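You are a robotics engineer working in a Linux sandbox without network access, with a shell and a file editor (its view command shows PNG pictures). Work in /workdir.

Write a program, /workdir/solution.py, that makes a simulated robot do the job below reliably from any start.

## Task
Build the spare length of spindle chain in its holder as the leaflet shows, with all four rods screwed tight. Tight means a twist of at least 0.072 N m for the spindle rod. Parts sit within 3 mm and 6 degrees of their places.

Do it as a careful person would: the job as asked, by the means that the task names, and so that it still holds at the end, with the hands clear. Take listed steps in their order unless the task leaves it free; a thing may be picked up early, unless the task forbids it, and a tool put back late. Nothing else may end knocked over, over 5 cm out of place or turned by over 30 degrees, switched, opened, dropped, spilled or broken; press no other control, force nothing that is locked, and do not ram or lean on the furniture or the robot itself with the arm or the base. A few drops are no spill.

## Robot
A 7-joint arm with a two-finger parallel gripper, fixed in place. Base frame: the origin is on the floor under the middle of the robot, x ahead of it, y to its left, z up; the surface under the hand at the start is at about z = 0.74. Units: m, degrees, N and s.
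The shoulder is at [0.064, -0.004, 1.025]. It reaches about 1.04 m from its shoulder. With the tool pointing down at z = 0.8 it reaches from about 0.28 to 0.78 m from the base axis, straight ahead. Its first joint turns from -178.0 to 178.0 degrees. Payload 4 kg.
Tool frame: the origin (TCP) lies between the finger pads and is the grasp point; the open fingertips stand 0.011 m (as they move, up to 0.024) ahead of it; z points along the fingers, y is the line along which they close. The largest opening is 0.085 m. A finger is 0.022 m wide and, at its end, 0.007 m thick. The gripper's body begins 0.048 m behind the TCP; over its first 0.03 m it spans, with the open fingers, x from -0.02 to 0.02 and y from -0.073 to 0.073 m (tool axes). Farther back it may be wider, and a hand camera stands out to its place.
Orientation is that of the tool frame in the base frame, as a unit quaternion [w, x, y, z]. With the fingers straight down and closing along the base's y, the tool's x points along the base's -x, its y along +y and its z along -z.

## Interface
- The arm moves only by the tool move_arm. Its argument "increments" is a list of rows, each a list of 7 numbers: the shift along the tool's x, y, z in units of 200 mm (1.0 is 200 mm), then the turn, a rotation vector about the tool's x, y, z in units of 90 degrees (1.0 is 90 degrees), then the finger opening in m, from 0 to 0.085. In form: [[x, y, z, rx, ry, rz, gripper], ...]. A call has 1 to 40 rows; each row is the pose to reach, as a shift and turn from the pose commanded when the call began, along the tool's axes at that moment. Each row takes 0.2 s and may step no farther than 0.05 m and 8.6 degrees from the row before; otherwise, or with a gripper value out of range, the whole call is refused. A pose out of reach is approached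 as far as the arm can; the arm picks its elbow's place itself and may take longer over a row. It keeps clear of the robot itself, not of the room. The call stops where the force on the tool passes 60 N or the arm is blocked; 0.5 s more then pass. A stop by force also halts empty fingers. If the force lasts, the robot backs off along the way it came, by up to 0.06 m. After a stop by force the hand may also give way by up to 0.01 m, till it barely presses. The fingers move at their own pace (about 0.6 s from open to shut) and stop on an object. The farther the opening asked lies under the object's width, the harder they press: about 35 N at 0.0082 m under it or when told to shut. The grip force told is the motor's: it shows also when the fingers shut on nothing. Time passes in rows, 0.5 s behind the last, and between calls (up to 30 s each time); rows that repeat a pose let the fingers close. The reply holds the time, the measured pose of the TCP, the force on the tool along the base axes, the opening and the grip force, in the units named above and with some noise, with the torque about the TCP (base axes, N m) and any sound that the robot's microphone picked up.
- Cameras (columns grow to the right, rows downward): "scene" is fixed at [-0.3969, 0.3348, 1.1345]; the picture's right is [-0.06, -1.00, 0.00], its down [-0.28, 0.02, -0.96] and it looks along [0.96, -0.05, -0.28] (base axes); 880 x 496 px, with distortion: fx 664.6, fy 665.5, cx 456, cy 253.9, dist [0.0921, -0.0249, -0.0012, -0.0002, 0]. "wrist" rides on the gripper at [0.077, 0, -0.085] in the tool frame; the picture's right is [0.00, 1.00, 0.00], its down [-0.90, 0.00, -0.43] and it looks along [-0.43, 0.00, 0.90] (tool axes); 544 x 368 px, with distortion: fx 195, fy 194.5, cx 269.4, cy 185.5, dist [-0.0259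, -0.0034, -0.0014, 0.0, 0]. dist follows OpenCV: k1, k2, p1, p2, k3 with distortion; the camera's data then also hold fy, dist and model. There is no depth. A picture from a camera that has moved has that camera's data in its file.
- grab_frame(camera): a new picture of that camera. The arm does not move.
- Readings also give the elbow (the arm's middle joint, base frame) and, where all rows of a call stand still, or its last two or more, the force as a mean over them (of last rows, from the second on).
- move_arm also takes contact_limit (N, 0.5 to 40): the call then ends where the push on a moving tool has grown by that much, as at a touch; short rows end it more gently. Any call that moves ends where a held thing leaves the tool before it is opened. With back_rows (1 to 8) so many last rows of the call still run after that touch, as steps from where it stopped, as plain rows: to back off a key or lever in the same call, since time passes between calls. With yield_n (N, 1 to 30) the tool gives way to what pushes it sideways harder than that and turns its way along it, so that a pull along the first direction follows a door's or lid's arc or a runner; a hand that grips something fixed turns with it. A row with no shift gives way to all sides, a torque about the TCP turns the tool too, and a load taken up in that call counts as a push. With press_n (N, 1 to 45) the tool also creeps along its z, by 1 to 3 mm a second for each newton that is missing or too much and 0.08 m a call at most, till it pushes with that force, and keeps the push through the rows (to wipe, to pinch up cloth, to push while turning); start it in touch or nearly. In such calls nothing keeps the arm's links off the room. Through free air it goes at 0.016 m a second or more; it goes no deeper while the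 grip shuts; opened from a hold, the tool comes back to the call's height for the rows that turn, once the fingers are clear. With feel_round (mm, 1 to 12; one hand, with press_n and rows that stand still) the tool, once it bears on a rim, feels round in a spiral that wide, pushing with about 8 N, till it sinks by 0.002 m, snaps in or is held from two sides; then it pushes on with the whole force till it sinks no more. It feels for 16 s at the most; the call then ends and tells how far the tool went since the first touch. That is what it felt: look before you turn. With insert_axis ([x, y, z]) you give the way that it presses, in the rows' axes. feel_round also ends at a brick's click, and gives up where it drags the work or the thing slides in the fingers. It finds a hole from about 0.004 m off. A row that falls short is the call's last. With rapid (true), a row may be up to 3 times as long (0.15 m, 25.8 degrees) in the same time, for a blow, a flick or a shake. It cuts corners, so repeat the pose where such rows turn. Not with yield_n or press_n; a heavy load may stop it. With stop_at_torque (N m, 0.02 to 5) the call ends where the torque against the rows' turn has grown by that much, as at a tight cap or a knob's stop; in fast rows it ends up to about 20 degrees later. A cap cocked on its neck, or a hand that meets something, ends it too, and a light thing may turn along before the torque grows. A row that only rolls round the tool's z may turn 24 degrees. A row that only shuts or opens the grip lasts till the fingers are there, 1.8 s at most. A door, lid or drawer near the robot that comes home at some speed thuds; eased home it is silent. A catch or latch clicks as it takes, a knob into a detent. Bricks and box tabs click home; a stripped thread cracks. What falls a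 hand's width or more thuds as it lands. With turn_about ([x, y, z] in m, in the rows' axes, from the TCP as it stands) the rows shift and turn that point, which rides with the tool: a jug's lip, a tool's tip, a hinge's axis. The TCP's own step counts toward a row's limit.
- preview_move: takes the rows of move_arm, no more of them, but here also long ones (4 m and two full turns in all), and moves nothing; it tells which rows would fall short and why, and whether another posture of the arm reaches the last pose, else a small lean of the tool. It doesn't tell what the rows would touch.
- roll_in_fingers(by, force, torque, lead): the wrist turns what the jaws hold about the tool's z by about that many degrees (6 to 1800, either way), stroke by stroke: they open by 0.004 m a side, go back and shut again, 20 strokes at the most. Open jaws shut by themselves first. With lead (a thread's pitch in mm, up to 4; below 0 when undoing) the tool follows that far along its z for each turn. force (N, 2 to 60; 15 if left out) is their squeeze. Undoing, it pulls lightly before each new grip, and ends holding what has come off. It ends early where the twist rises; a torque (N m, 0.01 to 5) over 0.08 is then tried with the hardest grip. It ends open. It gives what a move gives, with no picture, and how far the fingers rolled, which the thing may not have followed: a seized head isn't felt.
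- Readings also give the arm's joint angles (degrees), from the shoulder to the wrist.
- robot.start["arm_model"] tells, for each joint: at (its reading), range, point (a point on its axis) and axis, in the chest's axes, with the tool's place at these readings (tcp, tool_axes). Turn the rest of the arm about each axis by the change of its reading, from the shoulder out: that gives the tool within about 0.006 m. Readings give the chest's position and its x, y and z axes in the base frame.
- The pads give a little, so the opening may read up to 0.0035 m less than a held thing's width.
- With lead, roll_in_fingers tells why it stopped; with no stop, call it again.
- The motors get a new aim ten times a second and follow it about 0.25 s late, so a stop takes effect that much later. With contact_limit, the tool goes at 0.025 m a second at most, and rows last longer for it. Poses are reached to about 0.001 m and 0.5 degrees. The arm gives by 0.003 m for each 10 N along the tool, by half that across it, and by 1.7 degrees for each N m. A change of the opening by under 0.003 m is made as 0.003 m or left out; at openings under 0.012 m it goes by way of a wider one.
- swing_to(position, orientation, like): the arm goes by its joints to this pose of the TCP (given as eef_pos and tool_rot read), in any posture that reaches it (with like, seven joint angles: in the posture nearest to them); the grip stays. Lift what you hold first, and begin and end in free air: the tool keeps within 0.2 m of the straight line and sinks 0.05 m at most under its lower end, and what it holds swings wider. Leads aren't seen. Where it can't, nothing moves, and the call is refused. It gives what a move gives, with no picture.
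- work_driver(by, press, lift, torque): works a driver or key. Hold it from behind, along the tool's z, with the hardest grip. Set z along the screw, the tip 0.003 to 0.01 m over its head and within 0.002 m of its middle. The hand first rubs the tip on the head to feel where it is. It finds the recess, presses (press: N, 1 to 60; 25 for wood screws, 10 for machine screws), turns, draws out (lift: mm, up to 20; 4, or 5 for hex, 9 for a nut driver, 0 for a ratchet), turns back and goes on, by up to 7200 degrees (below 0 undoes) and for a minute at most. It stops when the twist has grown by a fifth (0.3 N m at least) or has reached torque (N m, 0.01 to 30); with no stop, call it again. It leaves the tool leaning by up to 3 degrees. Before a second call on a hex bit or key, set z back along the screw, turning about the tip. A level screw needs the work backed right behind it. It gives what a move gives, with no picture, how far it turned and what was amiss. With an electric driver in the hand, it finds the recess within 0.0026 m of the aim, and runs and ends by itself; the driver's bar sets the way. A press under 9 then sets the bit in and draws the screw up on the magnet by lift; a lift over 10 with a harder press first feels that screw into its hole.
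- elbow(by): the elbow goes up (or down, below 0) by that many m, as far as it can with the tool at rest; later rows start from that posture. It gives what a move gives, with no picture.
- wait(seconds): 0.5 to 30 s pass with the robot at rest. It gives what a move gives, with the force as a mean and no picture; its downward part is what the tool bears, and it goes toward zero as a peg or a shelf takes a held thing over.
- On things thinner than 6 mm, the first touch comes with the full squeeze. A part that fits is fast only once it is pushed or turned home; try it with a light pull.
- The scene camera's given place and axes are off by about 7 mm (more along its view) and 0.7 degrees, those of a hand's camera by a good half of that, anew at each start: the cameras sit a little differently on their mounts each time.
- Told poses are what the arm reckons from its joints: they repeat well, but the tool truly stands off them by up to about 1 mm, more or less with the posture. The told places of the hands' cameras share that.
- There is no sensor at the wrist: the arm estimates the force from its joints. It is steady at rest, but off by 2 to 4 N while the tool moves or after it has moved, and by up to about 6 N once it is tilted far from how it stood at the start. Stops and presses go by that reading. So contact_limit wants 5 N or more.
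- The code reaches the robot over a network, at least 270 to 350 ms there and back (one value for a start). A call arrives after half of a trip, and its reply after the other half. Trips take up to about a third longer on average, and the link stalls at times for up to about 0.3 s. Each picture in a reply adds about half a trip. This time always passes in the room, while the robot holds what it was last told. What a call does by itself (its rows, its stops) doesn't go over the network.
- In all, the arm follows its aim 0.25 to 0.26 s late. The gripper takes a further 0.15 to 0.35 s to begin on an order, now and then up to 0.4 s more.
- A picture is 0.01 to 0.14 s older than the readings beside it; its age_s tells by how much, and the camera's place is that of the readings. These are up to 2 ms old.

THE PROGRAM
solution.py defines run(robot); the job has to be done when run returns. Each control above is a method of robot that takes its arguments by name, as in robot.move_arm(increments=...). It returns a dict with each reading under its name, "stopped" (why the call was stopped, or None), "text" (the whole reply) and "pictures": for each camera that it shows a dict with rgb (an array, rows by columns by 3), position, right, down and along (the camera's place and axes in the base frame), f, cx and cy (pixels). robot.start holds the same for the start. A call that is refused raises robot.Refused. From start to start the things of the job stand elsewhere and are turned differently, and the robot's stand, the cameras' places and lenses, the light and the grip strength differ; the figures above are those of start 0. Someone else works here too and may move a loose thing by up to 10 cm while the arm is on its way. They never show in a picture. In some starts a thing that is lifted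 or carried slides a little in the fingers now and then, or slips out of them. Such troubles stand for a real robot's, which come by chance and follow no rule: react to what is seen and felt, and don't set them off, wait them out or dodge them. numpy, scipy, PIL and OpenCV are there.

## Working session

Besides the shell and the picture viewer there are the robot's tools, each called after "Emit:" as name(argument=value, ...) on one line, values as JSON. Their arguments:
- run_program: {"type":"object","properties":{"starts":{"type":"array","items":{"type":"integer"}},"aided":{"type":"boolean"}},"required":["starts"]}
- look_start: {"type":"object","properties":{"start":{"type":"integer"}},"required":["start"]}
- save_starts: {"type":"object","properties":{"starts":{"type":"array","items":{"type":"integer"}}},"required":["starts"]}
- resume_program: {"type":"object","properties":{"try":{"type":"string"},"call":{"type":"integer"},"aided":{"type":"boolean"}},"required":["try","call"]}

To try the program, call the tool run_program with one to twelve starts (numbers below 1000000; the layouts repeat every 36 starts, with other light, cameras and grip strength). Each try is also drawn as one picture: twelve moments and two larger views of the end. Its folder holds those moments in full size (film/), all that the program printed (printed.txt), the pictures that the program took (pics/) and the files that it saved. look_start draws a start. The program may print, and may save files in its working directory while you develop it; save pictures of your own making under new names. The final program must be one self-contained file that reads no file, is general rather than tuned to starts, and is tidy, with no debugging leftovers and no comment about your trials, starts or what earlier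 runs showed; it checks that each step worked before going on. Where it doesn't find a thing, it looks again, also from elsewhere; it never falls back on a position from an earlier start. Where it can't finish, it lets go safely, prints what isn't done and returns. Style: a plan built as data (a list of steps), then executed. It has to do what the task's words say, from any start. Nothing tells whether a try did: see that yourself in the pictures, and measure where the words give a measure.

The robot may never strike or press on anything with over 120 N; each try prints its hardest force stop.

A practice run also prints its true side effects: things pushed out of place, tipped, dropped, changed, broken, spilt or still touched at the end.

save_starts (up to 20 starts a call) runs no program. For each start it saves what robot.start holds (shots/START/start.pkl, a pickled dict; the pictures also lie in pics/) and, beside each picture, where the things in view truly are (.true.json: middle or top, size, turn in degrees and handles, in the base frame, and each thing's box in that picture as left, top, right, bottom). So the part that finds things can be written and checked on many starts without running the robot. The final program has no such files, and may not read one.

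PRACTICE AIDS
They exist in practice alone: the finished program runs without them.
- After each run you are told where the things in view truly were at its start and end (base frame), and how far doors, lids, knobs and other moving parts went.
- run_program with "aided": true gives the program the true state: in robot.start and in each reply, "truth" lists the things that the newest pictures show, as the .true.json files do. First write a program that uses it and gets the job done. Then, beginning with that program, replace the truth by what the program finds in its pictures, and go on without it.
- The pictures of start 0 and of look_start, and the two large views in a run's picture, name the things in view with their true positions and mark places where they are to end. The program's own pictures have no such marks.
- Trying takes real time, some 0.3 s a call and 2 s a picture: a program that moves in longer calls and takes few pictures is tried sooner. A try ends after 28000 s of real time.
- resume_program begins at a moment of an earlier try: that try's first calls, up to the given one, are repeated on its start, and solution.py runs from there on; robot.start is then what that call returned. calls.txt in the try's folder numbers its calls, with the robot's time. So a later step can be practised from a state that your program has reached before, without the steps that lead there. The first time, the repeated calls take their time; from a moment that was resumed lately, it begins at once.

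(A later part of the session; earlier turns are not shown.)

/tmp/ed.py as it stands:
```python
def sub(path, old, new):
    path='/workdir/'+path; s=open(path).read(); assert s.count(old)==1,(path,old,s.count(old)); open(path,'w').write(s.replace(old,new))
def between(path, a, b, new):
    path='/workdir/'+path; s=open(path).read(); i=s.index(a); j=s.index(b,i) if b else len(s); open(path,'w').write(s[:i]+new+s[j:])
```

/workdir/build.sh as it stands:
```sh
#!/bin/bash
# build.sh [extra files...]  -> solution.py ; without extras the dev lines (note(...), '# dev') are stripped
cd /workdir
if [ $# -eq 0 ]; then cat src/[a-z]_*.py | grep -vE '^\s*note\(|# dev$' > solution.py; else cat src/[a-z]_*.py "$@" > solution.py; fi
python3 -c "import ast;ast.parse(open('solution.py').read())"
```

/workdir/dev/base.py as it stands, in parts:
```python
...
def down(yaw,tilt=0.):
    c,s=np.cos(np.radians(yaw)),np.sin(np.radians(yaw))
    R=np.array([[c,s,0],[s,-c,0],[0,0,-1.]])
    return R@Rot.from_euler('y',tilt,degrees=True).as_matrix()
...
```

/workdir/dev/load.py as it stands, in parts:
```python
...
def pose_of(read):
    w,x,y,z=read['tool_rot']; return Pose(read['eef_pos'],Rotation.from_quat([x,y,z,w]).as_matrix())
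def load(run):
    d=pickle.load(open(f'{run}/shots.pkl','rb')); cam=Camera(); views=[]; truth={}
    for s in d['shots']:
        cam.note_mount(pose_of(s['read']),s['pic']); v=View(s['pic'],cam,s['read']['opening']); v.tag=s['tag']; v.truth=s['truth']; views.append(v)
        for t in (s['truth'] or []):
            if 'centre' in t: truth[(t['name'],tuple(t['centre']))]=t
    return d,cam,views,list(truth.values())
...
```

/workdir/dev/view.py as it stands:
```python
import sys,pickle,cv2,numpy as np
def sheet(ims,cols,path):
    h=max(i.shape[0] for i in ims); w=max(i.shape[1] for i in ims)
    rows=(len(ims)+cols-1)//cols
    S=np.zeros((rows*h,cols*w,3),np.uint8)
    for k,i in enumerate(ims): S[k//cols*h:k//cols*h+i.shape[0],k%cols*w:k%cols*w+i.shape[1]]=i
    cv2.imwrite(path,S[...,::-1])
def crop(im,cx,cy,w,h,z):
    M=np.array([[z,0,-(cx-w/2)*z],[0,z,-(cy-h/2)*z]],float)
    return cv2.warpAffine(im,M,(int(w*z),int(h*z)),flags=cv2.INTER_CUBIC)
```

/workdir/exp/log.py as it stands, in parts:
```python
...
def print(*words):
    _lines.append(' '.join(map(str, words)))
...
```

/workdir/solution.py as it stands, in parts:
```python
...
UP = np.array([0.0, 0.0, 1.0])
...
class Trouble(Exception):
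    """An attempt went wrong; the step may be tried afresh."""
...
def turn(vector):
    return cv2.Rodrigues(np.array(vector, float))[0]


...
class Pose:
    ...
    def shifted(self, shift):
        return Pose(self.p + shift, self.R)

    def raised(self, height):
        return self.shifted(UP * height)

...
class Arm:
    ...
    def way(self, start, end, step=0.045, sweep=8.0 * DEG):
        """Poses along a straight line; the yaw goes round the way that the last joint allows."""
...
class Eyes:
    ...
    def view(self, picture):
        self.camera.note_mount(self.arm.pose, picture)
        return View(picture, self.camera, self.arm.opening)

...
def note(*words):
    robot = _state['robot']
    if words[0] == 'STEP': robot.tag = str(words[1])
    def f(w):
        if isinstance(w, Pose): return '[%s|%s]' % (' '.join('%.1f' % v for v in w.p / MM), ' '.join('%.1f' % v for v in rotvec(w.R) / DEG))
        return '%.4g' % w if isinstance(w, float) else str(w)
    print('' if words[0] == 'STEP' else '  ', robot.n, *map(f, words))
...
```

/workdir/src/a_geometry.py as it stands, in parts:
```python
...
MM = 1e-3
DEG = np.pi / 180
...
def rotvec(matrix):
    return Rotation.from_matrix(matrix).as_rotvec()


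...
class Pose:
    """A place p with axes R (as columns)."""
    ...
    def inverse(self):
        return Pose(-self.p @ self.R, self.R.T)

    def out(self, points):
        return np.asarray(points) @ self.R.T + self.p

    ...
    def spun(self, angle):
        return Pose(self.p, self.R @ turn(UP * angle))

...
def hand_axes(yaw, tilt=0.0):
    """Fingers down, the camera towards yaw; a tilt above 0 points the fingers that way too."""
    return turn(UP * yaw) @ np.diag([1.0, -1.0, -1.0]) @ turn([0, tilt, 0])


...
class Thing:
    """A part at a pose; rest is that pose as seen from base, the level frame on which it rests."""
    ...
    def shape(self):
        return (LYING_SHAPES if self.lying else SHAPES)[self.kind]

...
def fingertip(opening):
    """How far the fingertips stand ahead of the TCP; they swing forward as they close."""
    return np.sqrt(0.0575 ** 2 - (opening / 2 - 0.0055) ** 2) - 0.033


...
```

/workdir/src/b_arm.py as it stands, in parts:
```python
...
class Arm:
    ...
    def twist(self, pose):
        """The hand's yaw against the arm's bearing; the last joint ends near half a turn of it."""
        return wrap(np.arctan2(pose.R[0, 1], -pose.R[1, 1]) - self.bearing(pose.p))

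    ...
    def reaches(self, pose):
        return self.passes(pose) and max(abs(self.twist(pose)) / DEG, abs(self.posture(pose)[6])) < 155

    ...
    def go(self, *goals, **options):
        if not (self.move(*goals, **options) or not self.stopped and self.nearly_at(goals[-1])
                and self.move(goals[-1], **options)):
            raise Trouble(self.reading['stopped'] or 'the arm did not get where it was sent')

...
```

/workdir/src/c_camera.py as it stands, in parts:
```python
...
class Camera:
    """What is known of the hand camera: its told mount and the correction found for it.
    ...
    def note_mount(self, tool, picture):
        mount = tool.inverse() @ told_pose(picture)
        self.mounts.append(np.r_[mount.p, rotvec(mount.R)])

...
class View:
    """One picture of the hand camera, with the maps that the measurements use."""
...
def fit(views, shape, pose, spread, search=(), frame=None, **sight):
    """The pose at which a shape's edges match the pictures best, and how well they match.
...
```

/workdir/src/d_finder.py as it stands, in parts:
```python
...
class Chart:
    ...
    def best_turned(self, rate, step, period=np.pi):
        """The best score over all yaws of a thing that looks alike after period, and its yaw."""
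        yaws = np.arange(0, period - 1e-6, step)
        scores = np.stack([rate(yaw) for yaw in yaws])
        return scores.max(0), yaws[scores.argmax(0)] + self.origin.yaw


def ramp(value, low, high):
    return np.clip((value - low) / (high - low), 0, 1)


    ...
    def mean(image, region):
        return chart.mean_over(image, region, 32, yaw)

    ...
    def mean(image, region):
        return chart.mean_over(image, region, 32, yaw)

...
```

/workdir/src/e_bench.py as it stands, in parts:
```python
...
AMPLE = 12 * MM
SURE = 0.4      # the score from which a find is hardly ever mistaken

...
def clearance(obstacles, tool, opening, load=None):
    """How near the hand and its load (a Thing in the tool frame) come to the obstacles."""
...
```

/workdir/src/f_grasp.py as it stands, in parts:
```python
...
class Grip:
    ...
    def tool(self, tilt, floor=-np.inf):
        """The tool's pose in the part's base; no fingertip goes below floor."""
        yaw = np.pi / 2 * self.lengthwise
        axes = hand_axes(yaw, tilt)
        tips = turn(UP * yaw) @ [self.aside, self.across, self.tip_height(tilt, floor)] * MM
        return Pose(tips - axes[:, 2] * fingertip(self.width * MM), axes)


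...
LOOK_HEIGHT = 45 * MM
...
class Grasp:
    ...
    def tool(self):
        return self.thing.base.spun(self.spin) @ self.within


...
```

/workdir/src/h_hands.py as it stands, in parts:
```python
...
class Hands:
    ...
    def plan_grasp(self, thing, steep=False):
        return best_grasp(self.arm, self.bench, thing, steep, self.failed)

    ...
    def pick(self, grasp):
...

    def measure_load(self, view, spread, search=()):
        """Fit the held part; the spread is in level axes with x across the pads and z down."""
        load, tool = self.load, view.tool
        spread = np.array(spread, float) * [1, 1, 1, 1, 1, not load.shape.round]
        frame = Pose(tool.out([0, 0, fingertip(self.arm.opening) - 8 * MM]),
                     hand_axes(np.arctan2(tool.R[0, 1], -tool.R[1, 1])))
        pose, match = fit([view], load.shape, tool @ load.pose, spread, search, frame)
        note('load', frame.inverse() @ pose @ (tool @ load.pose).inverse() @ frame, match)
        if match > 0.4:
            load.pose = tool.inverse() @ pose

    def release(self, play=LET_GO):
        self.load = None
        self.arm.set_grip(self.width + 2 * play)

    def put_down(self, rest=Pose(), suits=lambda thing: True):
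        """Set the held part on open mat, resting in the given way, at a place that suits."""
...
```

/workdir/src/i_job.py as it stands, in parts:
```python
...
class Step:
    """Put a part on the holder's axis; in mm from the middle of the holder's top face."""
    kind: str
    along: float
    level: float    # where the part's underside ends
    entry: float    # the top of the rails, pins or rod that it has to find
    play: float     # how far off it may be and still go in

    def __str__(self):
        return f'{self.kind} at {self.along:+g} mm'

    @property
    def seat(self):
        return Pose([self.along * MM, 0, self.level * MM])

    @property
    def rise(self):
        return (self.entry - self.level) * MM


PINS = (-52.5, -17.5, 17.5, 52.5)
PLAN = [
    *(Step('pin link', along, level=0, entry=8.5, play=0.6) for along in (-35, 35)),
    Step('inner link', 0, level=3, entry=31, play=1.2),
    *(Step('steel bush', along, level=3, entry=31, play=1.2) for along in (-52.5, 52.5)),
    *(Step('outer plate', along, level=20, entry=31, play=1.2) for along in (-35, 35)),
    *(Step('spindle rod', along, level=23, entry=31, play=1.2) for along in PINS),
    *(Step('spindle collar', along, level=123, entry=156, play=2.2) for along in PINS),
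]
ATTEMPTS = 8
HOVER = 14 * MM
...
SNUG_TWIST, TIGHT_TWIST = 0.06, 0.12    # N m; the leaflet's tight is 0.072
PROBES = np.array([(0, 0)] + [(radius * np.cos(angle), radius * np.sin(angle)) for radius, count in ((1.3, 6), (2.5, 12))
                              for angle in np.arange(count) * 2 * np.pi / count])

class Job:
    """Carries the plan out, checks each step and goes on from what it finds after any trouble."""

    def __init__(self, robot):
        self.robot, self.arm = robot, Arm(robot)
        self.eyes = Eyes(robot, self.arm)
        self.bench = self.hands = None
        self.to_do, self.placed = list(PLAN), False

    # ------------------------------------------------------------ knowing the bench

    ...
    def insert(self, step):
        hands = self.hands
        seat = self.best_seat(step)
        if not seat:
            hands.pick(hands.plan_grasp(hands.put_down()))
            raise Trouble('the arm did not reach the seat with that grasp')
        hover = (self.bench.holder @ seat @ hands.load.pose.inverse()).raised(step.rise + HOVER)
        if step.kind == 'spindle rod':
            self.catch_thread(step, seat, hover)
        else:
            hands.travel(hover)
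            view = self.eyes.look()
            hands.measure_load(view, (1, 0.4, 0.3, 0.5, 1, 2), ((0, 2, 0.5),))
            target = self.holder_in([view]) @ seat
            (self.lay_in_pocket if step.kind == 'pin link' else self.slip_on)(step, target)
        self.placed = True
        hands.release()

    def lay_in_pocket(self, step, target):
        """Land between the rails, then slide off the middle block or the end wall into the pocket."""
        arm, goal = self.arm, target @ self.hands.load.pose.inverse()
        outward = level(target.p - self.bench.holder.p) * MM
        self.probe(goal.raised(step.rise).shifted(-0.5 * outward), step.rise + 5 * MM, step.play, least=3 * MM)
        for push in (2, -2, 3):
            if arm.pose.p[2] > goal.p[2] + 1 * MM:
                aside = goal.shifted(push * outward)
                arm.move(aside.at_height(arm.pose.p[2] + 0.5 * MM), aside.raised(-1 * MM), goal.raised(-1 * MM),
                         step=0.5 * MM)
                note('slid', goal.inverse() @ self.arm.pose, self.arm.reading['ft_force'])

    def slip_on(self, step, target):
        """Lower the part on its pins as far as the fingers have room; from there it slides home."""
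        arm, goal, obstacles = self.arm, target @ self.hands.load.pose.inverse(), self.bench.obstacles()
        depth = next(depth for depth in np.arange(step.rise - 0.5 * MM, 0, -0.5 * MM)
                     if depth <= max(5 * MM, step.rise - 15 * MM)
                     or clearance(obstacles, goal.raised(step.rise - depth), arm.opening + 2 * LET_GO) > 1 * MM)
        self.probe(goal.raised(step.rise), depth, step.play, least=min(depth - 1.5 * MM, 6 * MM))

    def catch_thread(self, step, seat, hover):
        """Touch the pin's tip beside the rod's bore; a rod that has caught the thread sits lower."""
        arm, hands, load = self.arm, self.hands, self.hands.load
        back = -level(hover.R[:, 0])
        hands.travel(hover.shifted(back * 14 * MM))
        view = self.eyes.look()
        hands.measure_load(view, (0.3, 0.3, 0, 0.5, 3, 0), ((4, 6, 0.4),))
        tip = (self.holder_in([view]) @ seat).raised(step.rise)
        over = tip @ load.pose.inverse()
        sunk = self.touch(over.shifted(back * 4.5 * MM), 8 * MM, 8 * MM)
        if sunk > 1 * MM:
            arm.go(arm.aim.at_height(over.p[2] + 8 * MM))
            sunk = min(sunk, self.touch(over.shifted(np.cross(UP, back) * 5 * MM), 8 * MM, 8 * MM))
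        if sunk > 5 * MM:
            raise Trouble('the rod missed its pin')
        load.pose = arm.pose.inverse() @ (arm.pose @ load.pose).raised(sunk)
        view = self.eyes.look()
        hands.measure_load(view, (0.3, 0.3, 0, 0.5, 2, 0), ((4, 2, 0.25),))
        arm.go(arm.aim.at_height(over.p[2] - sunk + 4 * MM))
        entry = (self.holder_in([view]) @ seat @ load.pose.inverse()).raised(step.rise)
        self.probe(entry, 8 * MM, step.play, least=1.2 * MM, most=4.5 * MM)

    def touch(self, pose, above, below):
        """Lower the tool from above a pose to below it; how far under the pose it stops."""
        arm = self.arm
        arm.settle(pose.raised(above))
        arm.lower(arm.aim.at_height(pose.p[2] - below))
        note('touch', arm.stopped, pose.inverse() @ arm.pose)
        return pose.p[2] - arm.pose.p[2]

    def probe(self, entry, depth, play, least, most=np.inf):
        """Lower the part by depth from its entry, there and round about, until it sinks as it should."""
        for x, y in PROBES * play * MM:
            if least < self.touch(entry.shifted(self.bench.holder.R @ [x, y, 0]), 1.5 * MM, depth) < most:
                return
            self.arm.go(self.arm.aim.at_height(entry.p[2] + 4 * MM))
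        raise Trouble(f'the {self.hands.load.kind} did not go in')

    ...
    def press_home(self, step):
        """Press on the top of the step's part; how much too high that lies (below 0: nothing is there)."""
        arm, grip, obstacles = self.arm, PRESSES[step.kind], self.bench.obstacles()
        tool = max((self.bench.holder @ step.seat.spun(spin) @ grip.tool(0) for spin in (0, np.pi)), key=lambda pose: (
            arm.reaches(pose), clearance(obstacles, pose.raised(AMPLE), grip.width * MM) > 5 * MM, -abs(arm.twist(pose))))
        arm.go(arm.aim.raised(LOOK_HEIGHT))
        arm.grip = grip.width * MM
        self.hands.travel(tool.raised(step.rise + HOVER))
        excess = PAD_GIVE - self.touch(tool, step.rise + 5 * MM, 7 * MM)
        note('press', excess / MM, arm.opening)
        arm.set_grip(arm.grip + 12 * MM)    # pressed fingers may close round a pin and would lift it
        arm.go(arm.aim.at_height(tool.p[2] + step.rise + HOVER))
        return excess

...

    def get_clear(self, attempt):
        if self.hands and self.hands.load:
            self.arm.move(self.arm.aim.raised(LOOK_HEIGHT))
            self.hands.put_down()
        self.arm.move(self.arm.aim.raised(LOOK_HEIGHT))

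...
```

```bash
cd /workdir; cat dev/load.py; cat dev/t_hold.py | head -40; ls -la dev/runs | head -3
```

```text
import sys,pickle,json,time,glob; sys.path.insert(0,'/workdir')
from solution import *
from view import *
from builtins import print
PARTS=('inner link','pin link','steel bush','outer plate','spindle collar','spindle rod')
def pose_of(read):
    w,x,y,z=read['tool_rot']; return Pose(read['eef_pos'],Rotation.from_quat([x,y,z,w]).as_matrix())
def load(run):
    d=pickle.load(open(f'{run}/shots.pkl','rb')); cam=Camera(); views=[]; truth={}
    for s in d['shots']:
        cam.note_mount(pose_of(s['read']),s['pic']); v=View(s['pic'],cam,s['read']['opening']); v.tag=s['tag']; v.truth=s['truth']; views.append(v)
        for t in (s['truth'] or []):
            if 'centre' in t: truth[(t['name'],tuple(t['centre']))]=t
    return d,cam,views,list(truth.values())
def true_holder(truth):
    rods=[t for t in truth if t['name']=='spindle rod']; rack=upright(np.mean([t['centre'] for t in rods],0),rods[0]['yaw']*DEG)
    return rack, upright(rack.out([.215,.0703,0]),rack.yaw).at_height(.752)
import sys,pickle,json,time; sys.path.insert(0,'/workdir')
from solution import *
from view import *
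ims=[]
for i in range(36):
    s=pickle.load(open(f'shots/{i}/start.pkl','rb')); pic=s['pictures']['wrist']
    class R: start=s
    arm=Arm(R); cam=Camera(); cam.note_mount(arm.pose,pic); v=View(pic,cam,s['opening'])
    th={}
    for c in ('scene','wrist'):
        for t in json.load(open(f'shots/{i}/pics/000_{c}.true.json'))['things']: th[(t['name'],tuple(t['centre']))]=t
    rods=[t for t in th.values() if t['name']=='spindle rod']; rack=upright(np.mean([t['centre'] for t in rods],0),rods[0]['yaw']*DEG)
    t0=time.time(); C=holder_candidates(v)
    print(i,[((rack.into(c.p)[:2]*1000).round().tolist(),round(wrap(c.yaw-rack.yaw,np.pi)/DEG)) for c in C],round(time.time()-t0,1),end=' | ')
    if i in(0,3,21,22):
        g=v.rgb.copy(); ims+= [np.dstack([(v.bare*255).astype(np.uint8)]*3)]
sheet(ims,2,'pics/a.png')
lrwxrwxrwx 1 agent agent 7 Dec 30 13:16 dev/runs -> ../runs
```

```bash
cd /workdir/dev; cat > t_slide.py <<'E'
from load import *
import collections
res=collections.defaultdict(list)
for run in sorted(glob.glob('runs/02[59]_*')):
    d=pickle.load(open(f'{run}/shots.pkl','rb')); cam=Camera()
    for s in d['shots']: cam.note_mount(pose_of(s['read']),s['pic'])
    cam.correction=pickle.load(open(f'{run}/cal.pkl','rb'))[0]
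    for s in d['shots']:
        if not s['load'] or s['load'][0]=='spindle rod' or s['read']['eef_pos'][2]<.79: continue
        v=View(s['pic'],cam,s['read']['opening']); kind=s['load'][0]; tool=v.tool
        L=Thing(kind,Pose(*s['load'][1:]))
        frame=Pose(tool.out([0,0,fingertip(s['read']['opening'])-8*MM]),hand_axes(np.arctan2(tool.R[0,1],-tool.R[1,1])))
        k=np.array([1,1,1,1,1,not L.shape.round])
        p0,m0=fit([v],L.shape,tool@L.pose,np.array((1,.4,.3,.5,1,2))*k,((0,2,.5),),frame)
        t=time.time()
        p1,m1=fit([v],L.shape,tool@L.pose,np.array((4,.4,3,1,10,10))*k,((0,6,1),(2,4.5,1.5),(4,15,5),(5,16,4))[:3+(not L.shape.round)],frame)
        rel=frame.inverse()@p1@(tool@L.pose).inverse()@frame
        res[kind].append((round(m1-m0,2),round(m0,2),round(m1,2),run[9:],s['n'],np.round(rel.p/MM,1).tolist(),np.round(rotvec(rel.R)/DEG).tolist(),round(time.time()-t,2)))
for k,v in res.items():
    print(k,len(v))
    for x in sorted(v)[::-1][:6]: print('  ',*x)
E
python3 t_slide.py
```

```text
pin link 38
   0.21 0.56 0.77 start803858 38 [7.9, 0.5, -6.6] [-0.0, -3.0, -1.0] 0.05
   0.06 0.67 0.73 start723481 67 [-9.2, -0.3, 6.8] [1.0, 6.0, 1.0] 0.03
   0.01 0.99 1.0 start668144 41 [-0.1, -0.1, -0.5] [0.0, 0.0, 0.0] 0.05
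   0.01 0.94 0.95 start147046 61 [-1.6, 0.3, 2.2] [0.0, 1.0, 0.0] 0.02
   0.01 0.91 0.91 start529304 78 [-1.7, -0.3, 2.7] [0.0, 2.0, 1.0] 0.03
   0.01 0.84 0.86 start529304 51 [-3.7, 0.2, 4.6] [0.0, 1.0, 1.0] 0.03
inner link 19
   0.12 0.45 0.57 start92967 87 [2.9, -0.3, -0.8] [-1.0, -11.0, 1.0] 0.03
   0.05 0.83 0.88 start501739 88 [0.3, 0.2, -0.4] [-1.0, 0.0, -0.0] 0.03
   0.05 0.81 0.86 start634599 90 [1.0, 0.2, -1.3] [0.0, 1.0, -0.0] 0.03
   0.02 0.88 0.9 start147046 86 [0.8, 0.3, -1.1] [-0.0, 0.0, -0.0] 0.03
   0.02 0.83 0.85 start417997 88 [1.0, -0.2, -1.2] [-0.0, 1.0, -0.0] 0.03
   0.02 0.78 0.8 start467375 91 [1.5, 0.2, -1.7] [-0.0, 2.0, 0.0] 0.05
steel bush 37
   0.27 0.45 0.72 start723481 141 [1.4, -0.3, -1.7] [0.0, 10.0, 0.0] 0.01
   0.19 0.47 0.67 start213954 136 [1.5, -0.5, -1.9] [0.0, 10.0, -0.0] 0.01
   0.11 0.78 0.89 start118439 133 [-2.3, -0.2, 2.2] [-0.0, 3.0, 0.0] 0.01
   0.11 0.57 0.69 start121445 132 [1.3, 0.1, -1.6] [0.0, 7.0, 0.0] 0.01
   0.08 0.59 0.67 start137406 146 [1.4, -0.4, -1.5] [-0.0, 10.0, 0.0] 0.01
   0.06 0.76 0.82 start467375 115 [-0.1, 0.0, 0.3] [-0.0, 8.0, -0.0] 0.01
outer plate 38
   0.55 0.39 0.93 start92967 192 [-0.7, 0.0, -0.4] [0.0, 5.0, -9.0] 0.03
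   0.52 0.4 0.92 start92967 293 [-1.3, -0.1, -1.9] [1.0, 2.0, -15.0] 0.03
   0.01 0.99 0.99 start80237 171 [-0.9, -0.1, 0.6] [0.0, 3.0, 0.0] 0.03
   0.01 0.98 0.99 start80237 225 [-0.7, -0.1, 0.6] [-0.0, 2.0, 0.0] 0.03
   0.01 0.97 0.98 start803858 202 [-1.0, -0.1, 0.8] [0.0, 3.0, 0.0] 0.03
   0.01 0.97 0.97 start137406 173 [-1.0, -0.0, 1.1] [0.0, 3.0, 0.0] 0.04
spindle collar 72
   0.11 0.68 0.8 start104426 491 [1.1, 0.2, -2.9] [1.0, -2.0, -0.0] 0.01
   0.08 0.73 0.8 start121445 414 [-0.6, 0.0, 0.9] [-0.0, 1.0, -0.0] 0.01
   0.05 0.83 0.88 start137406 540 [-0.5, 0.0, 0.8] [0.0, 2.0, 0.0] 0.01
   0.05 0.76 0.82 start121445 369 [-0.5, 0.1, 0.7] [0.0, 1.0, 0.0] 0.01
   0.05 0.76 0.81 start121445 440 [0.1, -0.1, -0.2] [0.0, 1.0, 0.0] 0.01
   0.04 0.89 0.93 start803858 429 [-0.2, 0.0, 0.1] [0.0, 1.0, 0.0] 0.01
```

```bash
cd /workdir; cat > /tmp/e1.py <<'E'
import sys; sys.path.insert(0,'/tmp')
from ed import *
between('src/h_hands.py', "    def measure_load(self", "    def release(self", '''    def fit_load(self, view, spread, search):
        """The held part's pose in the tool and its match; in level axes with x across the pads and z down."""
        load, tool = self.load, view.tool
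        spread = np.array(spread, float) * [1, 1, 1, 1, 1, not load.shape.round]
        frame = Pose(tool.out([0, 0, fingertip(self.arm.opening) - 8 * MM]),
                     hand_axes(np.arctan2(tool.R[0, 1], -tool.R[1, 1])))
        pose, match = fit([view], load.shape, tool @ load.pose, spread, [way for way in search if spread[way[0]]], frame)
        note('load' if spread[0] < 4 else 'wide', frame.inverse() @ pose @ (tool @ load.pose).inverse() @ frame, match)
        return tool.inverse() @ pose, match

    def measure_load(self, view, spread, search=()):
        pose, match = self.fit_load(view, spread, search)
        if match > 0.4:
            self.load.pose = pose
        return match

    def check_load(self, view):
        """Measure the held part closely; one that has slid askew in the fingers is taken afresh."""
        slid, rival = self.fit_load(view, (4, 0.4, 3, 1, 10, 10), ((0, 6, 1), (2, 4.5, 1.5), (4, 15, 5), (5, 16, 4)))
        if rival > self.measure_load(view, (1, 0.4, 0.3, 0.5, 1, 2), ((0, 2, 0.5),)) + 0.35:
            self.load.pose = slid
            self.regrip(f'the {self.load.kind} had slid in the fingers')

    def regrip(self, reason):
        self.pick(self.plan_grasp(self.put_down()))
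        raise Trouble(reason)

''')
sub('src/i_job.py', """            hands.pick(hands.plan_grasp(hands.put_down()))
            raise Trouble('the arm did not reach the seat with that grasp')
""", """            hands.regrip('the arm did not reach the seat with that grasp')
""")
sub('src/i_job.py', "            hands.measure_load(view, (1, 0.4, 0.3, 0.5, 1, 2), ((0, 2, 0.5),))\n", "            hands.check_load(view)\n")
sub('src/i_job.py', "    play: float     # how far off it may be and still go in\n", "    rings: tuple    # the radii round its seat at which it is tried if it does not go in at once\n")
between('src/i_job.py', "\n\nPINS = (", "ATTEMPTS = 8", '''
    @property
    def probes(self):
        return [np.zeros(3)] + [turn(UP * angle) @ [radius * MM, 0, 0] for rank, radius in enumerate(self.rings, 1)
                                for angle in np.arange(0, 360, 60 / rank) * DEG]


PINS = (-52.5, -17.5, 17.5, 52.5)
PLAN = [
    *(Step('pin link', along, level=0, entry=8.5, rings=(0.8, 1.5)) for along in (-35, 35)),
    Step('inner link', 0, level=3, entry=31, rings=(1.5, 3)),
    *(Step('steel bush', along, level=3, entry=31, rings=(1.5, 3)) for along in (-52.5, 52.5)),
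    *(Step('outer plate', along, level=20, entry=31, rings=(1.5, 3)) for along in (-35, 35)),
    *(Step('spindle rod', along, level=23, entry=31, rings=(1.5,)) for along in PINS),
    *(Step('spindle collar', along, level=123, entry=156, rings=(2.8, 5.5)) for along in PINS),
]
''')
between('src/i_job.py', "PROBES = np.array", "\n\nclass Job", "")
sub('src/i_job.py', "self.probe(goal.raised(step.rise).shifted(-0.5 * outward), step.rise + 5 * MM, step.play, least=3 * MM)", "self.probe(step, goal.raised(step.rise).shifted(-0.5 * outward), step.rise + 5 * MM, least=3 * MM)")
sub('src/i_job.py', "self.probe(goal.raised(step.rise), depth, step.play, least=", "self.probe(step, goal.raised(step.rise), depth, least=")
sub('src/i_job.py', "self.probe(entry, 8 * MM, step.play, least=", "self.probe(step, entry, 8 * MM, least=")
sub('src/i_job.py', "def probe(self, entry, depth, play, least, most=np.inf):", "def probe(self, step, entry, depth, least, most=np.inf):")
sub('src/i_job.py', """        for x, y in PROBES * play * MM:
            if least < self.touch(entry.shifted(self.bench.holder.R @ [x, y, 0]), 1.5 * MM, depth) < most:
""", """        for shift in step.probes:
            if least < self.touch(entry.shifted(self.bench.holder.R @ shift), 1.5 * MM, depth) < most:
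""")
sub('src/i_job.py', "raise Trouble(f'the {self.hands.load.kind} did not go in')", "raise Trouble(f'the {step.kind} did not go in')")
sub('src/i_job.py', "over.shifted(back * 4.5 * MM)", "over.shifted(back * 5.5 * MM)")
sub('src/i_job.py', "np.cross(UP, back) * 5 * MM", "np.cross(UP, back) * 5.5 * MM")
E
python3 /tmp/e1.py; sed -n 1,48p src/i_job.py; ./build.sh; python3 - <<'E'
import sys; sys.path.insert(0,'/workdir')
import solution as s
print([len(x.probes) for x in s.PLAN], s.PLAN[7].probes)
E
awk 'length>120{print FILENAME": "FNR": "length}' solution.py
```

```text
# ---------------------------------------------------------------- the job

@dataclass(frozen=True)
class Step:
    """Put a part on the holder's axis; in mm from the middle of the holder's top face."""
    kind: str
    along: float
    level: float    # where the part's underside ends
    entry: float    # the top of the rails, pins or rod that it has to find
    rings: tuple    # the radii round its seat at which it is tried if it does not go in at once

    def __str__(self):
        return f'{self.kind} at {self.along:+g} mm'

    @property
    def seat(self):
        return Pose([self.along * MM, 0, self.level * MM])

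    @property
    def rise(self):
        return (self.entry - self.level) * MM

    @property
    def probes(self):
        return [np.zeros(3)] + [turn(UP * angle) @ [radius * MM, 0, 0] for rank, radius in enumerate(self.rings, 1)
                                for angle in np.arange(0, 360, 60 / rank) * DEG]


PINS = (-52.5, -17.5, 17.5, 52.5)
PLAN = [
    *(Step('pin link', along, level=0, entry=8.5, rings=(0.8, 1.5)) for along in (-35, 35)),
    Step('inner link', 0, level=3, entry=31, rings=(1.5, 3)),
    *(Step('steel bush', along, level=3, entry=31, rings=(1.5, 3)) for along in (-52.5, 52.5)),
    *(Step('outer plate', along, level=20, entry=31, rings=(1.5, 3)) for along in (-35, 35)),
    *(Step('spindle rod', along, level=23, entry=31, rings=(1.5,)) for along in PINS),
    *(Step('spindle collar', along, level=123, entry=156, rings=(2.8, 5.5)) for along in PINS),
]
ATTEMPTS = 8
HOVER = 14 * MM
HOME, PAD_GIVE = 2 * MM, 0.7 * MM
SNUG_TWIST, TIGHT_TWIST = 0.06, 0.12    # N m; the leaflet's tight is 0.072


class Job:
    """Carries the plan out, checks each step and goes on from what it finds after any trouble."""

    def __init__(self, robot):
        self.robot, self.arm = robot, Arm(robot)
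[19, 19, 19, 19, 19, 19, 19, 7, 7, 7, 7, 19, 19, 19, 19] [array([0., 0., 0.]), array([0.0015, 0.    , 0.    ]), array([0.00075   , 0.00129904, 0.        ]), array([-0.00075   ,  0.00129904,  0.        ]), array([-1.5000000e-03,  1.8369702e-19,  0.0000000e+00]), array([-0.00075   , -0.00129904,  0.        ]), array([ 0.00075   , -0.00129904,  0.        ])]
solution.py: 713: 121
solution.py: 902: 122
solution.py: 966: 121
solution.py: 1438: 121
solution.py: 1691: 122
```

```bash
cd /workdir; for r in 025_start803858 029_start723481 025_start147046; do echo $r; grep -E " roll |STEP spindle rod" runs/$r/log.txt | sed -E 's/stopped: the twist at the wrist rose to the torque asked for/ROSE/' | cut -c1-120; done
```

```text
025_start803858
 214 STEP spindle rod at -52.5 mm
   241 roll [0.3961 0.5    0.9046] -167 ['fingers rolled: 890.0']
   242 roll [0.3945 0.5017 0.9017] -158.7 ['fingers rolled: 890.0']
   243 roll [0.395  0.5016 0.9008] -29.8 ['fingers rolled: 373.0', 'ROSE']
   249 roll [0.3975 0.4998 0.8927] -36.9 ['fingers rolled: 11.0', 'ROSE']
 254 STEP spindle rod at -17.5 mm
   284 roll [0.4194 0.4759 0.9046] -164 ['fingers rolled: 890.0']
   285 roll [0.4201 0.477  0.903 ] -164.7 ['fingers rolled: 900.0']
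   286 roll [0.4189 0.4762 0.9024] -12.9 ['fingers rolled: 361.0', 'ROSE']
   292 roll [0.4214 0.4758 0.8927] -19.2 ['fingers rolled: 2.0', 'ROSE']
 297 STEP spindle rod at +17.5 mm
   325 roll [0.4452 0.4502 0.9042] -160.6 ['fingers rolled: 890.0']
   326 roll [0.4463 0.4515 0.9027] -169.5 ['fingers rolled: 910.0']
   327 roll [0.4451 0.4508 0.9014] -116.6 ['fingers rolled: 322.0', 'ROSE']
   333 roll [0.4461 0.4507 0.8927] -15.4 ['fingers rolled: 2.0', 'ROSE']
 341 STEP spindle rod at +52.5 mm
   362 roll [0.4715 0.4255 0.904 ] -165.4 ['fingers rolled: 900.0']
   363 roll [0.4697 0.4263 0.9017] -166 ['fingers rolled: 900.0']
   364 roll [0.4707 0.4256 0.9014] -112 ['fingers rolled: 322.0', 'ROSE']
   367 roll [0.4718 0.4266 0.8932] -12.5 ['fingers rolled: 2.0', 'ROSE']
029_start723481
 201 STEP spindle rod at -52.5 mm
   255 roll [0.3972 0.4298 0.9041] -175.1 ['fingers rolled: 910.0']
   256 roll [0.3964 0.4304 0.9023] -175.2 ['fingers rolled: 900.0']
   257 roll [0.3968 0.4302 0.9019] -117.5 ['fingers rolled: 322.0', 'ROSE']
   263 roll [0.3987 0.4298 0.8928] -20.6 ['fingers rolled: 2.0', 'ROSE']
 272 STEP spindle rod at -17.5 mm
   298 roll [0.4218 0.4038 0.9045] -174.2 ['fingers rolled: 910.0']
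   299 roll [0.4194 0.4039 0.9035] -175.5 ['fingers rolled: 900.0']
   300 roll [0.42   0.4041 0.9038] -112.1 ['fingers rolled: 322.0', 'ROSE']
   306 roll [0.4228 0.405  0.8925] -14.8 ['fingers rolled: 2.0', 'ROSE']
 315 STEP spindle rod at +17.5 mm
 324 STEP spindle rod at +17.5 mm
   368 roll [0.4491 0.3792 0.905 ] -170.9 ['fingers rolled: 910.0']
   369 roll [0.447  0.3806 0.9029] -171.3 ['fingers rolled: 900.0']
   370 roll [0.4469 0.38   0.902 ] -109.9 ['fingers rolled: 322.0', 'ROSE']
   374 roll [0.4476 0.3804 0.8929] -11.1 ['fingers rolled: 2.0', 'ROSE']
 380 STEP spindle rod at +52.5 mm
 388 STEP spindle rod at +52.5 mm
   446 roll [0.4721 0.3548 0.9045] -175.9 ['fingers rolled: 920.0']
   447 roll [0.4704 0.3549 0.9023] -175.9 ['fingers rolled: 900.0']
   448 roll [0.4709 0.3548 0.902 ] -113.6 ['fingers rolled: 322.0', 'ROSE']
   454 roll [0.4719 0.3554 0.8925] -14.3 ['fingers rolled: 2.0', 'ROSE']
025_start147046
 193 STEP spindle rod at -52.5 mm
   221 roll [0.5036 0.3228 0.9021] -171 ['fingers rolled: 920.0']
   222 roll [0.5018 0.322  0.899 ] -171 ['fingers rolled: 900.0']
   223 roll [0.5021 0.3228 0.8984] -102.3 ['fingers rolled: 322.0', 'ROSE']
   229 roll [0.5024 0.3218 0.8917] -6.1 ['fingers rolled: 2.0', 'ROSE']
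 237 STEP spindle rod at -17.5 mm
   282 roll [0.528 0.298 0.903] -168 ['fingers rolled: 920.0']
   283 roll [0.5261 0.2984 0.9008] -168 ['fingers rolled: 900.0']
   284 roll [0.5266 0.2983 0.8993] -103.9 ['fingers rolled: 322.0', 'ROSE']
   290 roll [0.5275 0.2984 0.8922] -3.2 ['fingers rolled: 2.0', 'ROSE']
 296 STEP spindle rod at +17.5 mm
   321 roll [0.5522 0.2738 0.9031] -164.8 ['fingers rolled: 920.0']
   322 roll [0.5512 0.2747 0.9   ] -165 ['fingers rolled: 900.0']
   323 roll [0.5507 0.2743 0.8996] -102.2 ['fingers rolled: 321.0', 'ROSE']
   329 roll [0.5518 0.2731 0.8922] -8.7 ['fingers rolled: 12.0', 'ROSE']
 334 STEP spindle rod at +52.5 mm
   361 roll [0.5776 0.2482 0.9028] -161.7 ['fingers rolled: 920.0']
   362 roll [0.5766 0.248  0.8996] -170.7 ['fingers rolled: 910.0']
   363 roll [0.5769 0.2471 0.8983] -100.7 ['fingers rolled: 322.0', 'ROSE']
   369 roll [0.5762 0.2483 0.8922] 1.8 ['fingers rolled: 2.0', 'ROSE']
```

```bash
cd /workdir; cat > solution.py <<'E'
def run(robot):
    def mv(deg, g, n=3):
        return robot.move_arm(increments=[[0, 0, 0, 0, 0, deg / 90, g]] * n)
    def yaw():
        t = robot.grab_frame(camera='wrist').get('truth') or []
        p = r['eef_pos']
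        return [x['yaw'] for x in t if x['name'] == 'spindle rod' and abs(x['centre'][0] - p[0]) + abs(x['centre'][1] - p[1]) < 0.01]
    r = mv(0, robot.start['opening']); print('open', r['torque'], yaw())
    r = mv(0, 0.0, 8); z0 = r['torque'][2]; print('shut', r['opening'], r['finger_force'], r['torque'], yaw())
    total = 0
    for d in [0.5] * 6 + [1] * 4 + [-1] * 14 + [-3] * 6:
        r = mv(d, 0.0); total += d
        print(total, 'j7', r['joint angles'][6], 'tz %.3f' % (r['torque'][2] - z0), yaw() if abs(total % 2) < .1 else '')
E
```

```text
(no output)
```

Emit:
resume_program(try="runs/025_start147046", call=229, aided=true)

```text
start 147046: the program ran to its end; ended at 617 s after 47 calls; force stops 0; side effects: ch rod is still touched; picture: runs/030_start147046/film.png
truly, at the start (base frame, m): inner link middle [0.377, 0.431, 0.748], turned -157.0 degrees; pin link middle [0.489, 0.607, 0.755], turned 153.0 degrees; steel bush middle [0.497, 0.165, 0.748], turned 13.0 degrees; outer plate middle [0.454, 0.426, 0.754], turned -45.0 degrees; pin link middle [0.402, 0.34, 0.755], turned -46.0 degrees; steel bush middle [0.377, 0.286, 0.748], turned -74.0 degrees; outer plate middle [0.486, 0.458, 0.754], turned -45.0 degrees; spindle collar middle [0.551, 0.033, 0.751], turned 7.0 degrees; spindle collar middle [0.535, 0.111, 0.751], turned -72.0 degrees; spindle collar middle [0.342, 0.256, 0.751], turned 133.0 degrees; spindle collar middle [0.562, -0.019, 0.751], turned 36.0 degrees; spindle rod middle [0.692, 0.235, 0.811], turned 135.0 degrees; spindle rod middle [0.725, 0.201, 0.811], turned 135.0 degrees; spindle rod middle [0.759, 0.167, 0.811], turned 135.0 degrees; spindle rod middle [0.793, 0.133, 0.811], turned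 135.0 degrees; leaflet middle [0.714, 0.446, 0.873], turned -36.0 degrees
truly, at the end (base frame, m): inner link middle [0.541, 0.287, 0.764], turned 136.0 degrees; pin link middle [0.566, 0.262, 0.767], turned 135.0 degrees; steel bush middle [0.504, 0.323, 0.763], turned -47.0 degrees; outer plate middle [0.516, 0.311, 0.773], turned -44.0 degrees; pin link middle [0.516, 0.311, 0.767], turned -44.0 degrees; steel bush middle [0.578, 0.249, 0.763], turned -157.0 degrees; outer plate middle [0.566, 0.261, 0.774], turned -46.0 degrees; spindle collar middle [0.551, 0.033, 0.751], turned 7.0 degrees; spindle collar middle [0.535, 0.111, 0.751], turned -72.0 degrees; spindle collar middle [0.342, 0.256, 0.751], turned 133.0 degrees; spindle collar middle [0.562, -0.019, 0.751], turned 36.0 degrees; spindle rod middle [0.503, 0.323, 0.841], turned -171.0 degrees; spindle rod middle [0.725, 0.201, 0.811], turned 135.0 degrees; spindle rod middle [0.759, 0.167, 0.811], turned 135.0 degrees; spindle rod middle [0.793, 0.133, 0.811], turned 135.0 degrees; leaflet middle [0.719, 0.444, 0.873], turned -37.0 degrees
open [-0.19, -0.07, -0.07] [172.0]
shut 0.0108 38.7 [-0.22, -0.01, -0.07] [172.0]
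0.5 j7 -6.5 tz -0.090 
1.0 j7 -6.9 tz 0.000 
1.5 j7 -7.3 tz -0.010 
2.0 j7 -7.6 tz 0.070 [171.0]
2.5 j7 -8.0 tz 0.070 
3.0 j7 -8.5 tz 0.150 
4.0 j7 -9.4 tz 0.170 [170.0]
5.0 j7 -10.1 tz 0.130 
6.0 j7 -10.9 tz 0.080 [170.0]
7.0 j7 -11.7 tz 0.110 
6.0 j7 -11.3 tz -0.080 [170.0]
5.0 j7 -10.3 tz -0.020 
4.0 j7 -9.4 tz -0.060 [171.0]
3.0 j7 -8.7 tz -0.100 
2.0 j7 -7.9 tz -0.090 [171.0]
1.0 j7 -7.0 tz -0.110 
0.0 j7 -6.3 tz -0.140 [172.0]
-1.0 j7 -5.5 tz -0.080 
-2.0 j7 -4.5 tz -0.050 [172.0]
-3.0 j7 -3.7 tz -0.160 
-4.0 j7 -3.0 tz -0.150 [172.0]
-5.0 j7 -2.2 tz -0.080 
-6.0 j7 -1.2 tz -0.260 [173.0]
-7.0 j7 -0.5 tz -0.260 
-10.0 j7 2.1 tz -0.130 [176.0]
-13.0 j7 4.8 tz -0.080 
-16.0 j7 7.5 tz -0.160 [-178.0]
-19.0 j7 10.2 tz -0.160 
-22.0 j7 12.6 tz -0.060 [-174.0]
-25.0 j7 15.3 tz -0.060
```

```bash
cd /workdir; ./build.sh; awk 'length>120{print FNR": "$0}' solution.py; cat > dev/lint.py <<'E'
import ast,collections,re
src=open('/workdir/solution.py').read(); t=ast.parse(src)
words=collections.Counter(re.findall(r'\w+',src))
for n in ast.walk(t):
    if isinstance(n,(ast.FunctionDef,ast.ClassDef)) and words[n.name]<2: print('unused def',n.name)
    if isinstance(n,(ast.Import,ast.ImportFrom)):
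        for a in n.names:
            if words[a.asname or a.name]<2+(isinstance(n,ast.ImportFrom) and a.name==n.module): print('unused import',a.name)
    if isinstance(n,ast.FunctionDef):
        st={x.id for x in ast.walk(n) if isinstance(x,ast.Name) and isinstance(x.ctx,ast.Store)}|{a.arg for a in n.args.args}
        ld={x.id for x in ast.walk(n) if isinstance(x,ast.Name) and isinstance(x.ctx,ast.Load)}
        if st-ld-{'_','self'}: print('unused in',n.name,st-ld-{'_','self'})
    if isinstance(n,ast.Attribute) and isinstance(n.ctx,ast.Store) and words[n.attr]<2: print('unused attr',n.attr)
for n in t.body:
    if isinstance(n,ast.Assign):
        for x in ast.walk(n):
            if isinstance(x,ast.Name) and isinstance(x.ctx,ast.Store) and words[x.id]<2: print('unused const',x.id)
import builtins
defined={x.id for x in ast.walk(t) if isinstance(x,ast.Name) and isinstance(x.ctx,ast.Store)}|{x.name for x in ast.walk(t) if isinstance(x,(ast.FunctionDef,ast.ClassDef,ast.ExceptHandler))}|{a.arg for a in ast.walk(t) if isinstance(a,ast.arg)}|{(a.asname or a.name) for a in ast.walk(t) if isinstance(a,ast.alias)}|set(dir(builtins))
print('undefined',{x.id for x in ast.walk(t) if isinstance(x,ast.Name)}-defined)
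E
python3 dev/lint.py; grep -nE "note\(|dev|open\(|print\(|truth" solution.py; wc -l solution.py
```

```text
713:     for views, reaches in ((near_views, (3, 2)), (near_views + far_views, (3, 2)), (near_views + far_views, (1.5, 1.5))):
902:         score, yaws = now.best_turned(lambda yaw: ramp(mean(0, 1, yaw) - mean(5, 9, yaw), 0.05, 0.6), 10 * DEG, 2 * np.pi)
966:     thing.score = np.sqrt(thing.score) * match * (0.7 if thing.kind == 'steel bush' else 1) * (1 if match > 0.4 else 0.4)
1438:         pose, match = fit([view], load.shape, tool @ load.pose, spread, [way for way in search if spread[way[0]]], frame)
1691:             arm.reaches(pose), clearance(obstacles, pose.raised(AMPLE), grip.width * MM) > 5 * MM, -abs(arm.twist(pose))))
unused def __matmul__
unused def __str__
unused in get_clear {'attempt'}
undefined set()
1764:                print(f'{name}: {trouble}')
1778:    print('Not done: ' + ', '.join(map(str, job.to_do)) if job.to_do else 'The chain is built and its rods are tight.')
1778 solution.py
```

```bash
cd /workdir; cat > /tmp/e1.py <<'E'
import sys; sys.path.insert(0,'/tmp')
from ed import *
sub('src/c_camera.py', "    for views, reaches in ((near_views, (3, 2)), (near_views + far_views, (3, 2)), (near_views + far_views, (1.5, 1.5))):\n",
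 "    all_views = near_views + far_views\n    for views, reaches in ((near_views, (3, 2)), (all_views, (3, 2)), (all_views, (1.5, 1.5))):\n")
sub('src/d_finder.py', "        score, yaws = now.best_turned(lambda yaw: ramp(mean(0, 1, yaw) - mean(5, 9, yaw), 0.05, 0.6), 10 * DEG, 2 * np.pi)\n",
 "        score, yaws = now.best_turned(lambda yaw: ramp(mean(0, 1, yaw) - mean(5, 9, yaw), 0.05, 0.6),\n                                      10 * DEG, 2 * np.pi)\n")
sub('src/d_finder.py', "    thing.score = np.sqrt(thing.score) * match * (0.7 if thing.kind == 'steel bush' else 1) * (1 if match > 0.4 else 0.4)\n",
 "    trust = (0.7 if thing.kind == 'steel bush' else 1) * (1 if match > 0.4 else 0.4)\n    thing.score = np.sqrt(thing.score) * match * trust\n")
sub('src/h_hands.py', "        pose, match = fit([view], load.shape, tool @ load.pose, spread, [way for way in search if spread[way[0]]], frame)\n",
 "        search = [(axis, far, step) for axis, far, step in search if spread[axis]]\n        pose, match = fit([view], load.shape, tool @ load.pose, spread, search, frame)\n")
between('src/i_job.py', "        tool = max((self.bench.holder @ step.seat.spun(spin) @ grip.tool(0)", "        arm.go(arm.aim.raised(LOOK_HEIGHT))\n        arm.grip = grip.width",
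'''
        def ease(pose):
            roomy = clearance(obstacles, pose.raised(AMPLE), grip.width * MM) > 5 * MM
            return arm.reaches(pose), roomy, -abs(arm.twist(pose))

        tool = max((self.bench.holder @ step.seat.spun(spin) @ grip.tool(0) for spin in (0, np.pi)), key=ease)
''')
sub('src/i_job.py', "    def get_clear(self, attempt):\n", "    def get_clear(self, _attempt):\n        \"\"\"Set down what is still held and lift the hand off the work.\"\"\"\n")
sub('src/e_bench.py', "# the score from which a find is hardly ever mistaken", "# the score from which a find counts as certain")
E
python3 /tmp/e1.py; ./build.sh; awk 'length>120{print FNR": "$0}' solution.py; python3 dev/lint.py; grep -nE "#" solution.py | grep -v -- "-----"; sed -n 1683,1712p solution.py; cp -r src backup/src_v8; ./build.sh exp/log.py; python3 -c "
import random
random.seed(11)
L=list(range(36)); random.shuffle(L)
print([36*random.randrange(1000,27000)+l for l in L])"
```

```text
unused def __matmul__
unused def __str__
unused in get_clear {'_attempt'}
undefined set()
976:SURE = 0.4      # the score from which a find counts as certain
1155:    aside: float = 0.0          # along the pads
1156:    across: float = 0.0         # along the line in which they close
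1157:    lowest: float = 1.5         # for the low corner of a leaning fingertip
1158:    highest: float = np.inf     # for the middle of a fingertip
1159:    rough: bool = False         # good only for moving the part to a better place
1199:    slack: float    # how far short of its depth it still holds
1494:    level: float    # where the part's underside ends
1495:    entry: float    # the top of the rails, pins or rod that it has to find
1496:    rings: tuple    # the radii round its seat at which it is tried if it does not go in at once
1527:SNUG_TWIST, TIGHT_TWIST = 0.06, 0.12    # N m; the leaflet's tight is 0.072
1704:        arm.set_grip(arm.grip + 12 * MM)    # pressed fingers may close round a pin and would lift it
        self.take_rod(rod.raised(5.5 * MM), SPIGOT)
        self.roll(4, by=1800, force=15, torque=SNUG_TWIST)
        self.take_rod(rod, SHAFT)
        if not self.roll(3, by=120, force=30, torque=TIGHT_TWIST):
            raise Trouble('the rod did not come tight')

    # ------------------------------------------------------------ checking and going on

    def press_home(self, step):
        """Press on the top of the step's part; how much too high that lies (below 0: nothing is there)."""
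        arm, grip, obstacles = self.arm, PRESSES[step.kind], self.bench.obstacles()

        def ease(pose):
            roomy = clearance(obstacles, pose.raised(AMPLE), grip.width * MM) > 5 * MM
            return arm.reaches(pose), roomy, -abs(arm.twist(pose))

        tool = max((self.bench.holder @ step.seat.spun(spin) @ grip.tool(0) for spin in (0, np.pi)), key=ease)
        arm.go(arm.aim.raised(LOOK_HEIGHT))
        arm.grip = grip.width * MM
        self.hands.travel(tool.raised(step.rise + HOVER))
        excess = PAD_GIVE - self.touch(tool, step.rise + 5 * MM, 7 * MM)
        arm.set_grip(arm.grip + 12 * MM)    # pressed fingers may close round a pin and would lift it
        arm.go(arm.aim.at_height(tool.p[2] + step.rise + HOVER))
        return excess

    def confirm(self, step):
        """Make sure that the part is home; one that is caught on the way is taken again."""
        excess = self.press_home(step)
        thing = Thing(step.kind, (self.bench.holder @ step.seat).raised(excess))
        if excess < -HOME:
[953915, 583296, 420889, 555686, 733111, 266406, 648368, 311634, 791316, 383001, 625570, 41427, 817473, 136235, 575470, 808438, 364135, 515845, 686285, 134138, 870952, 335601, 407930, 930135, 306930, 641035, 376976, 71079, 118852, 700333, 939929, 163308, 508352, 163187, 379181, 491968]
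```

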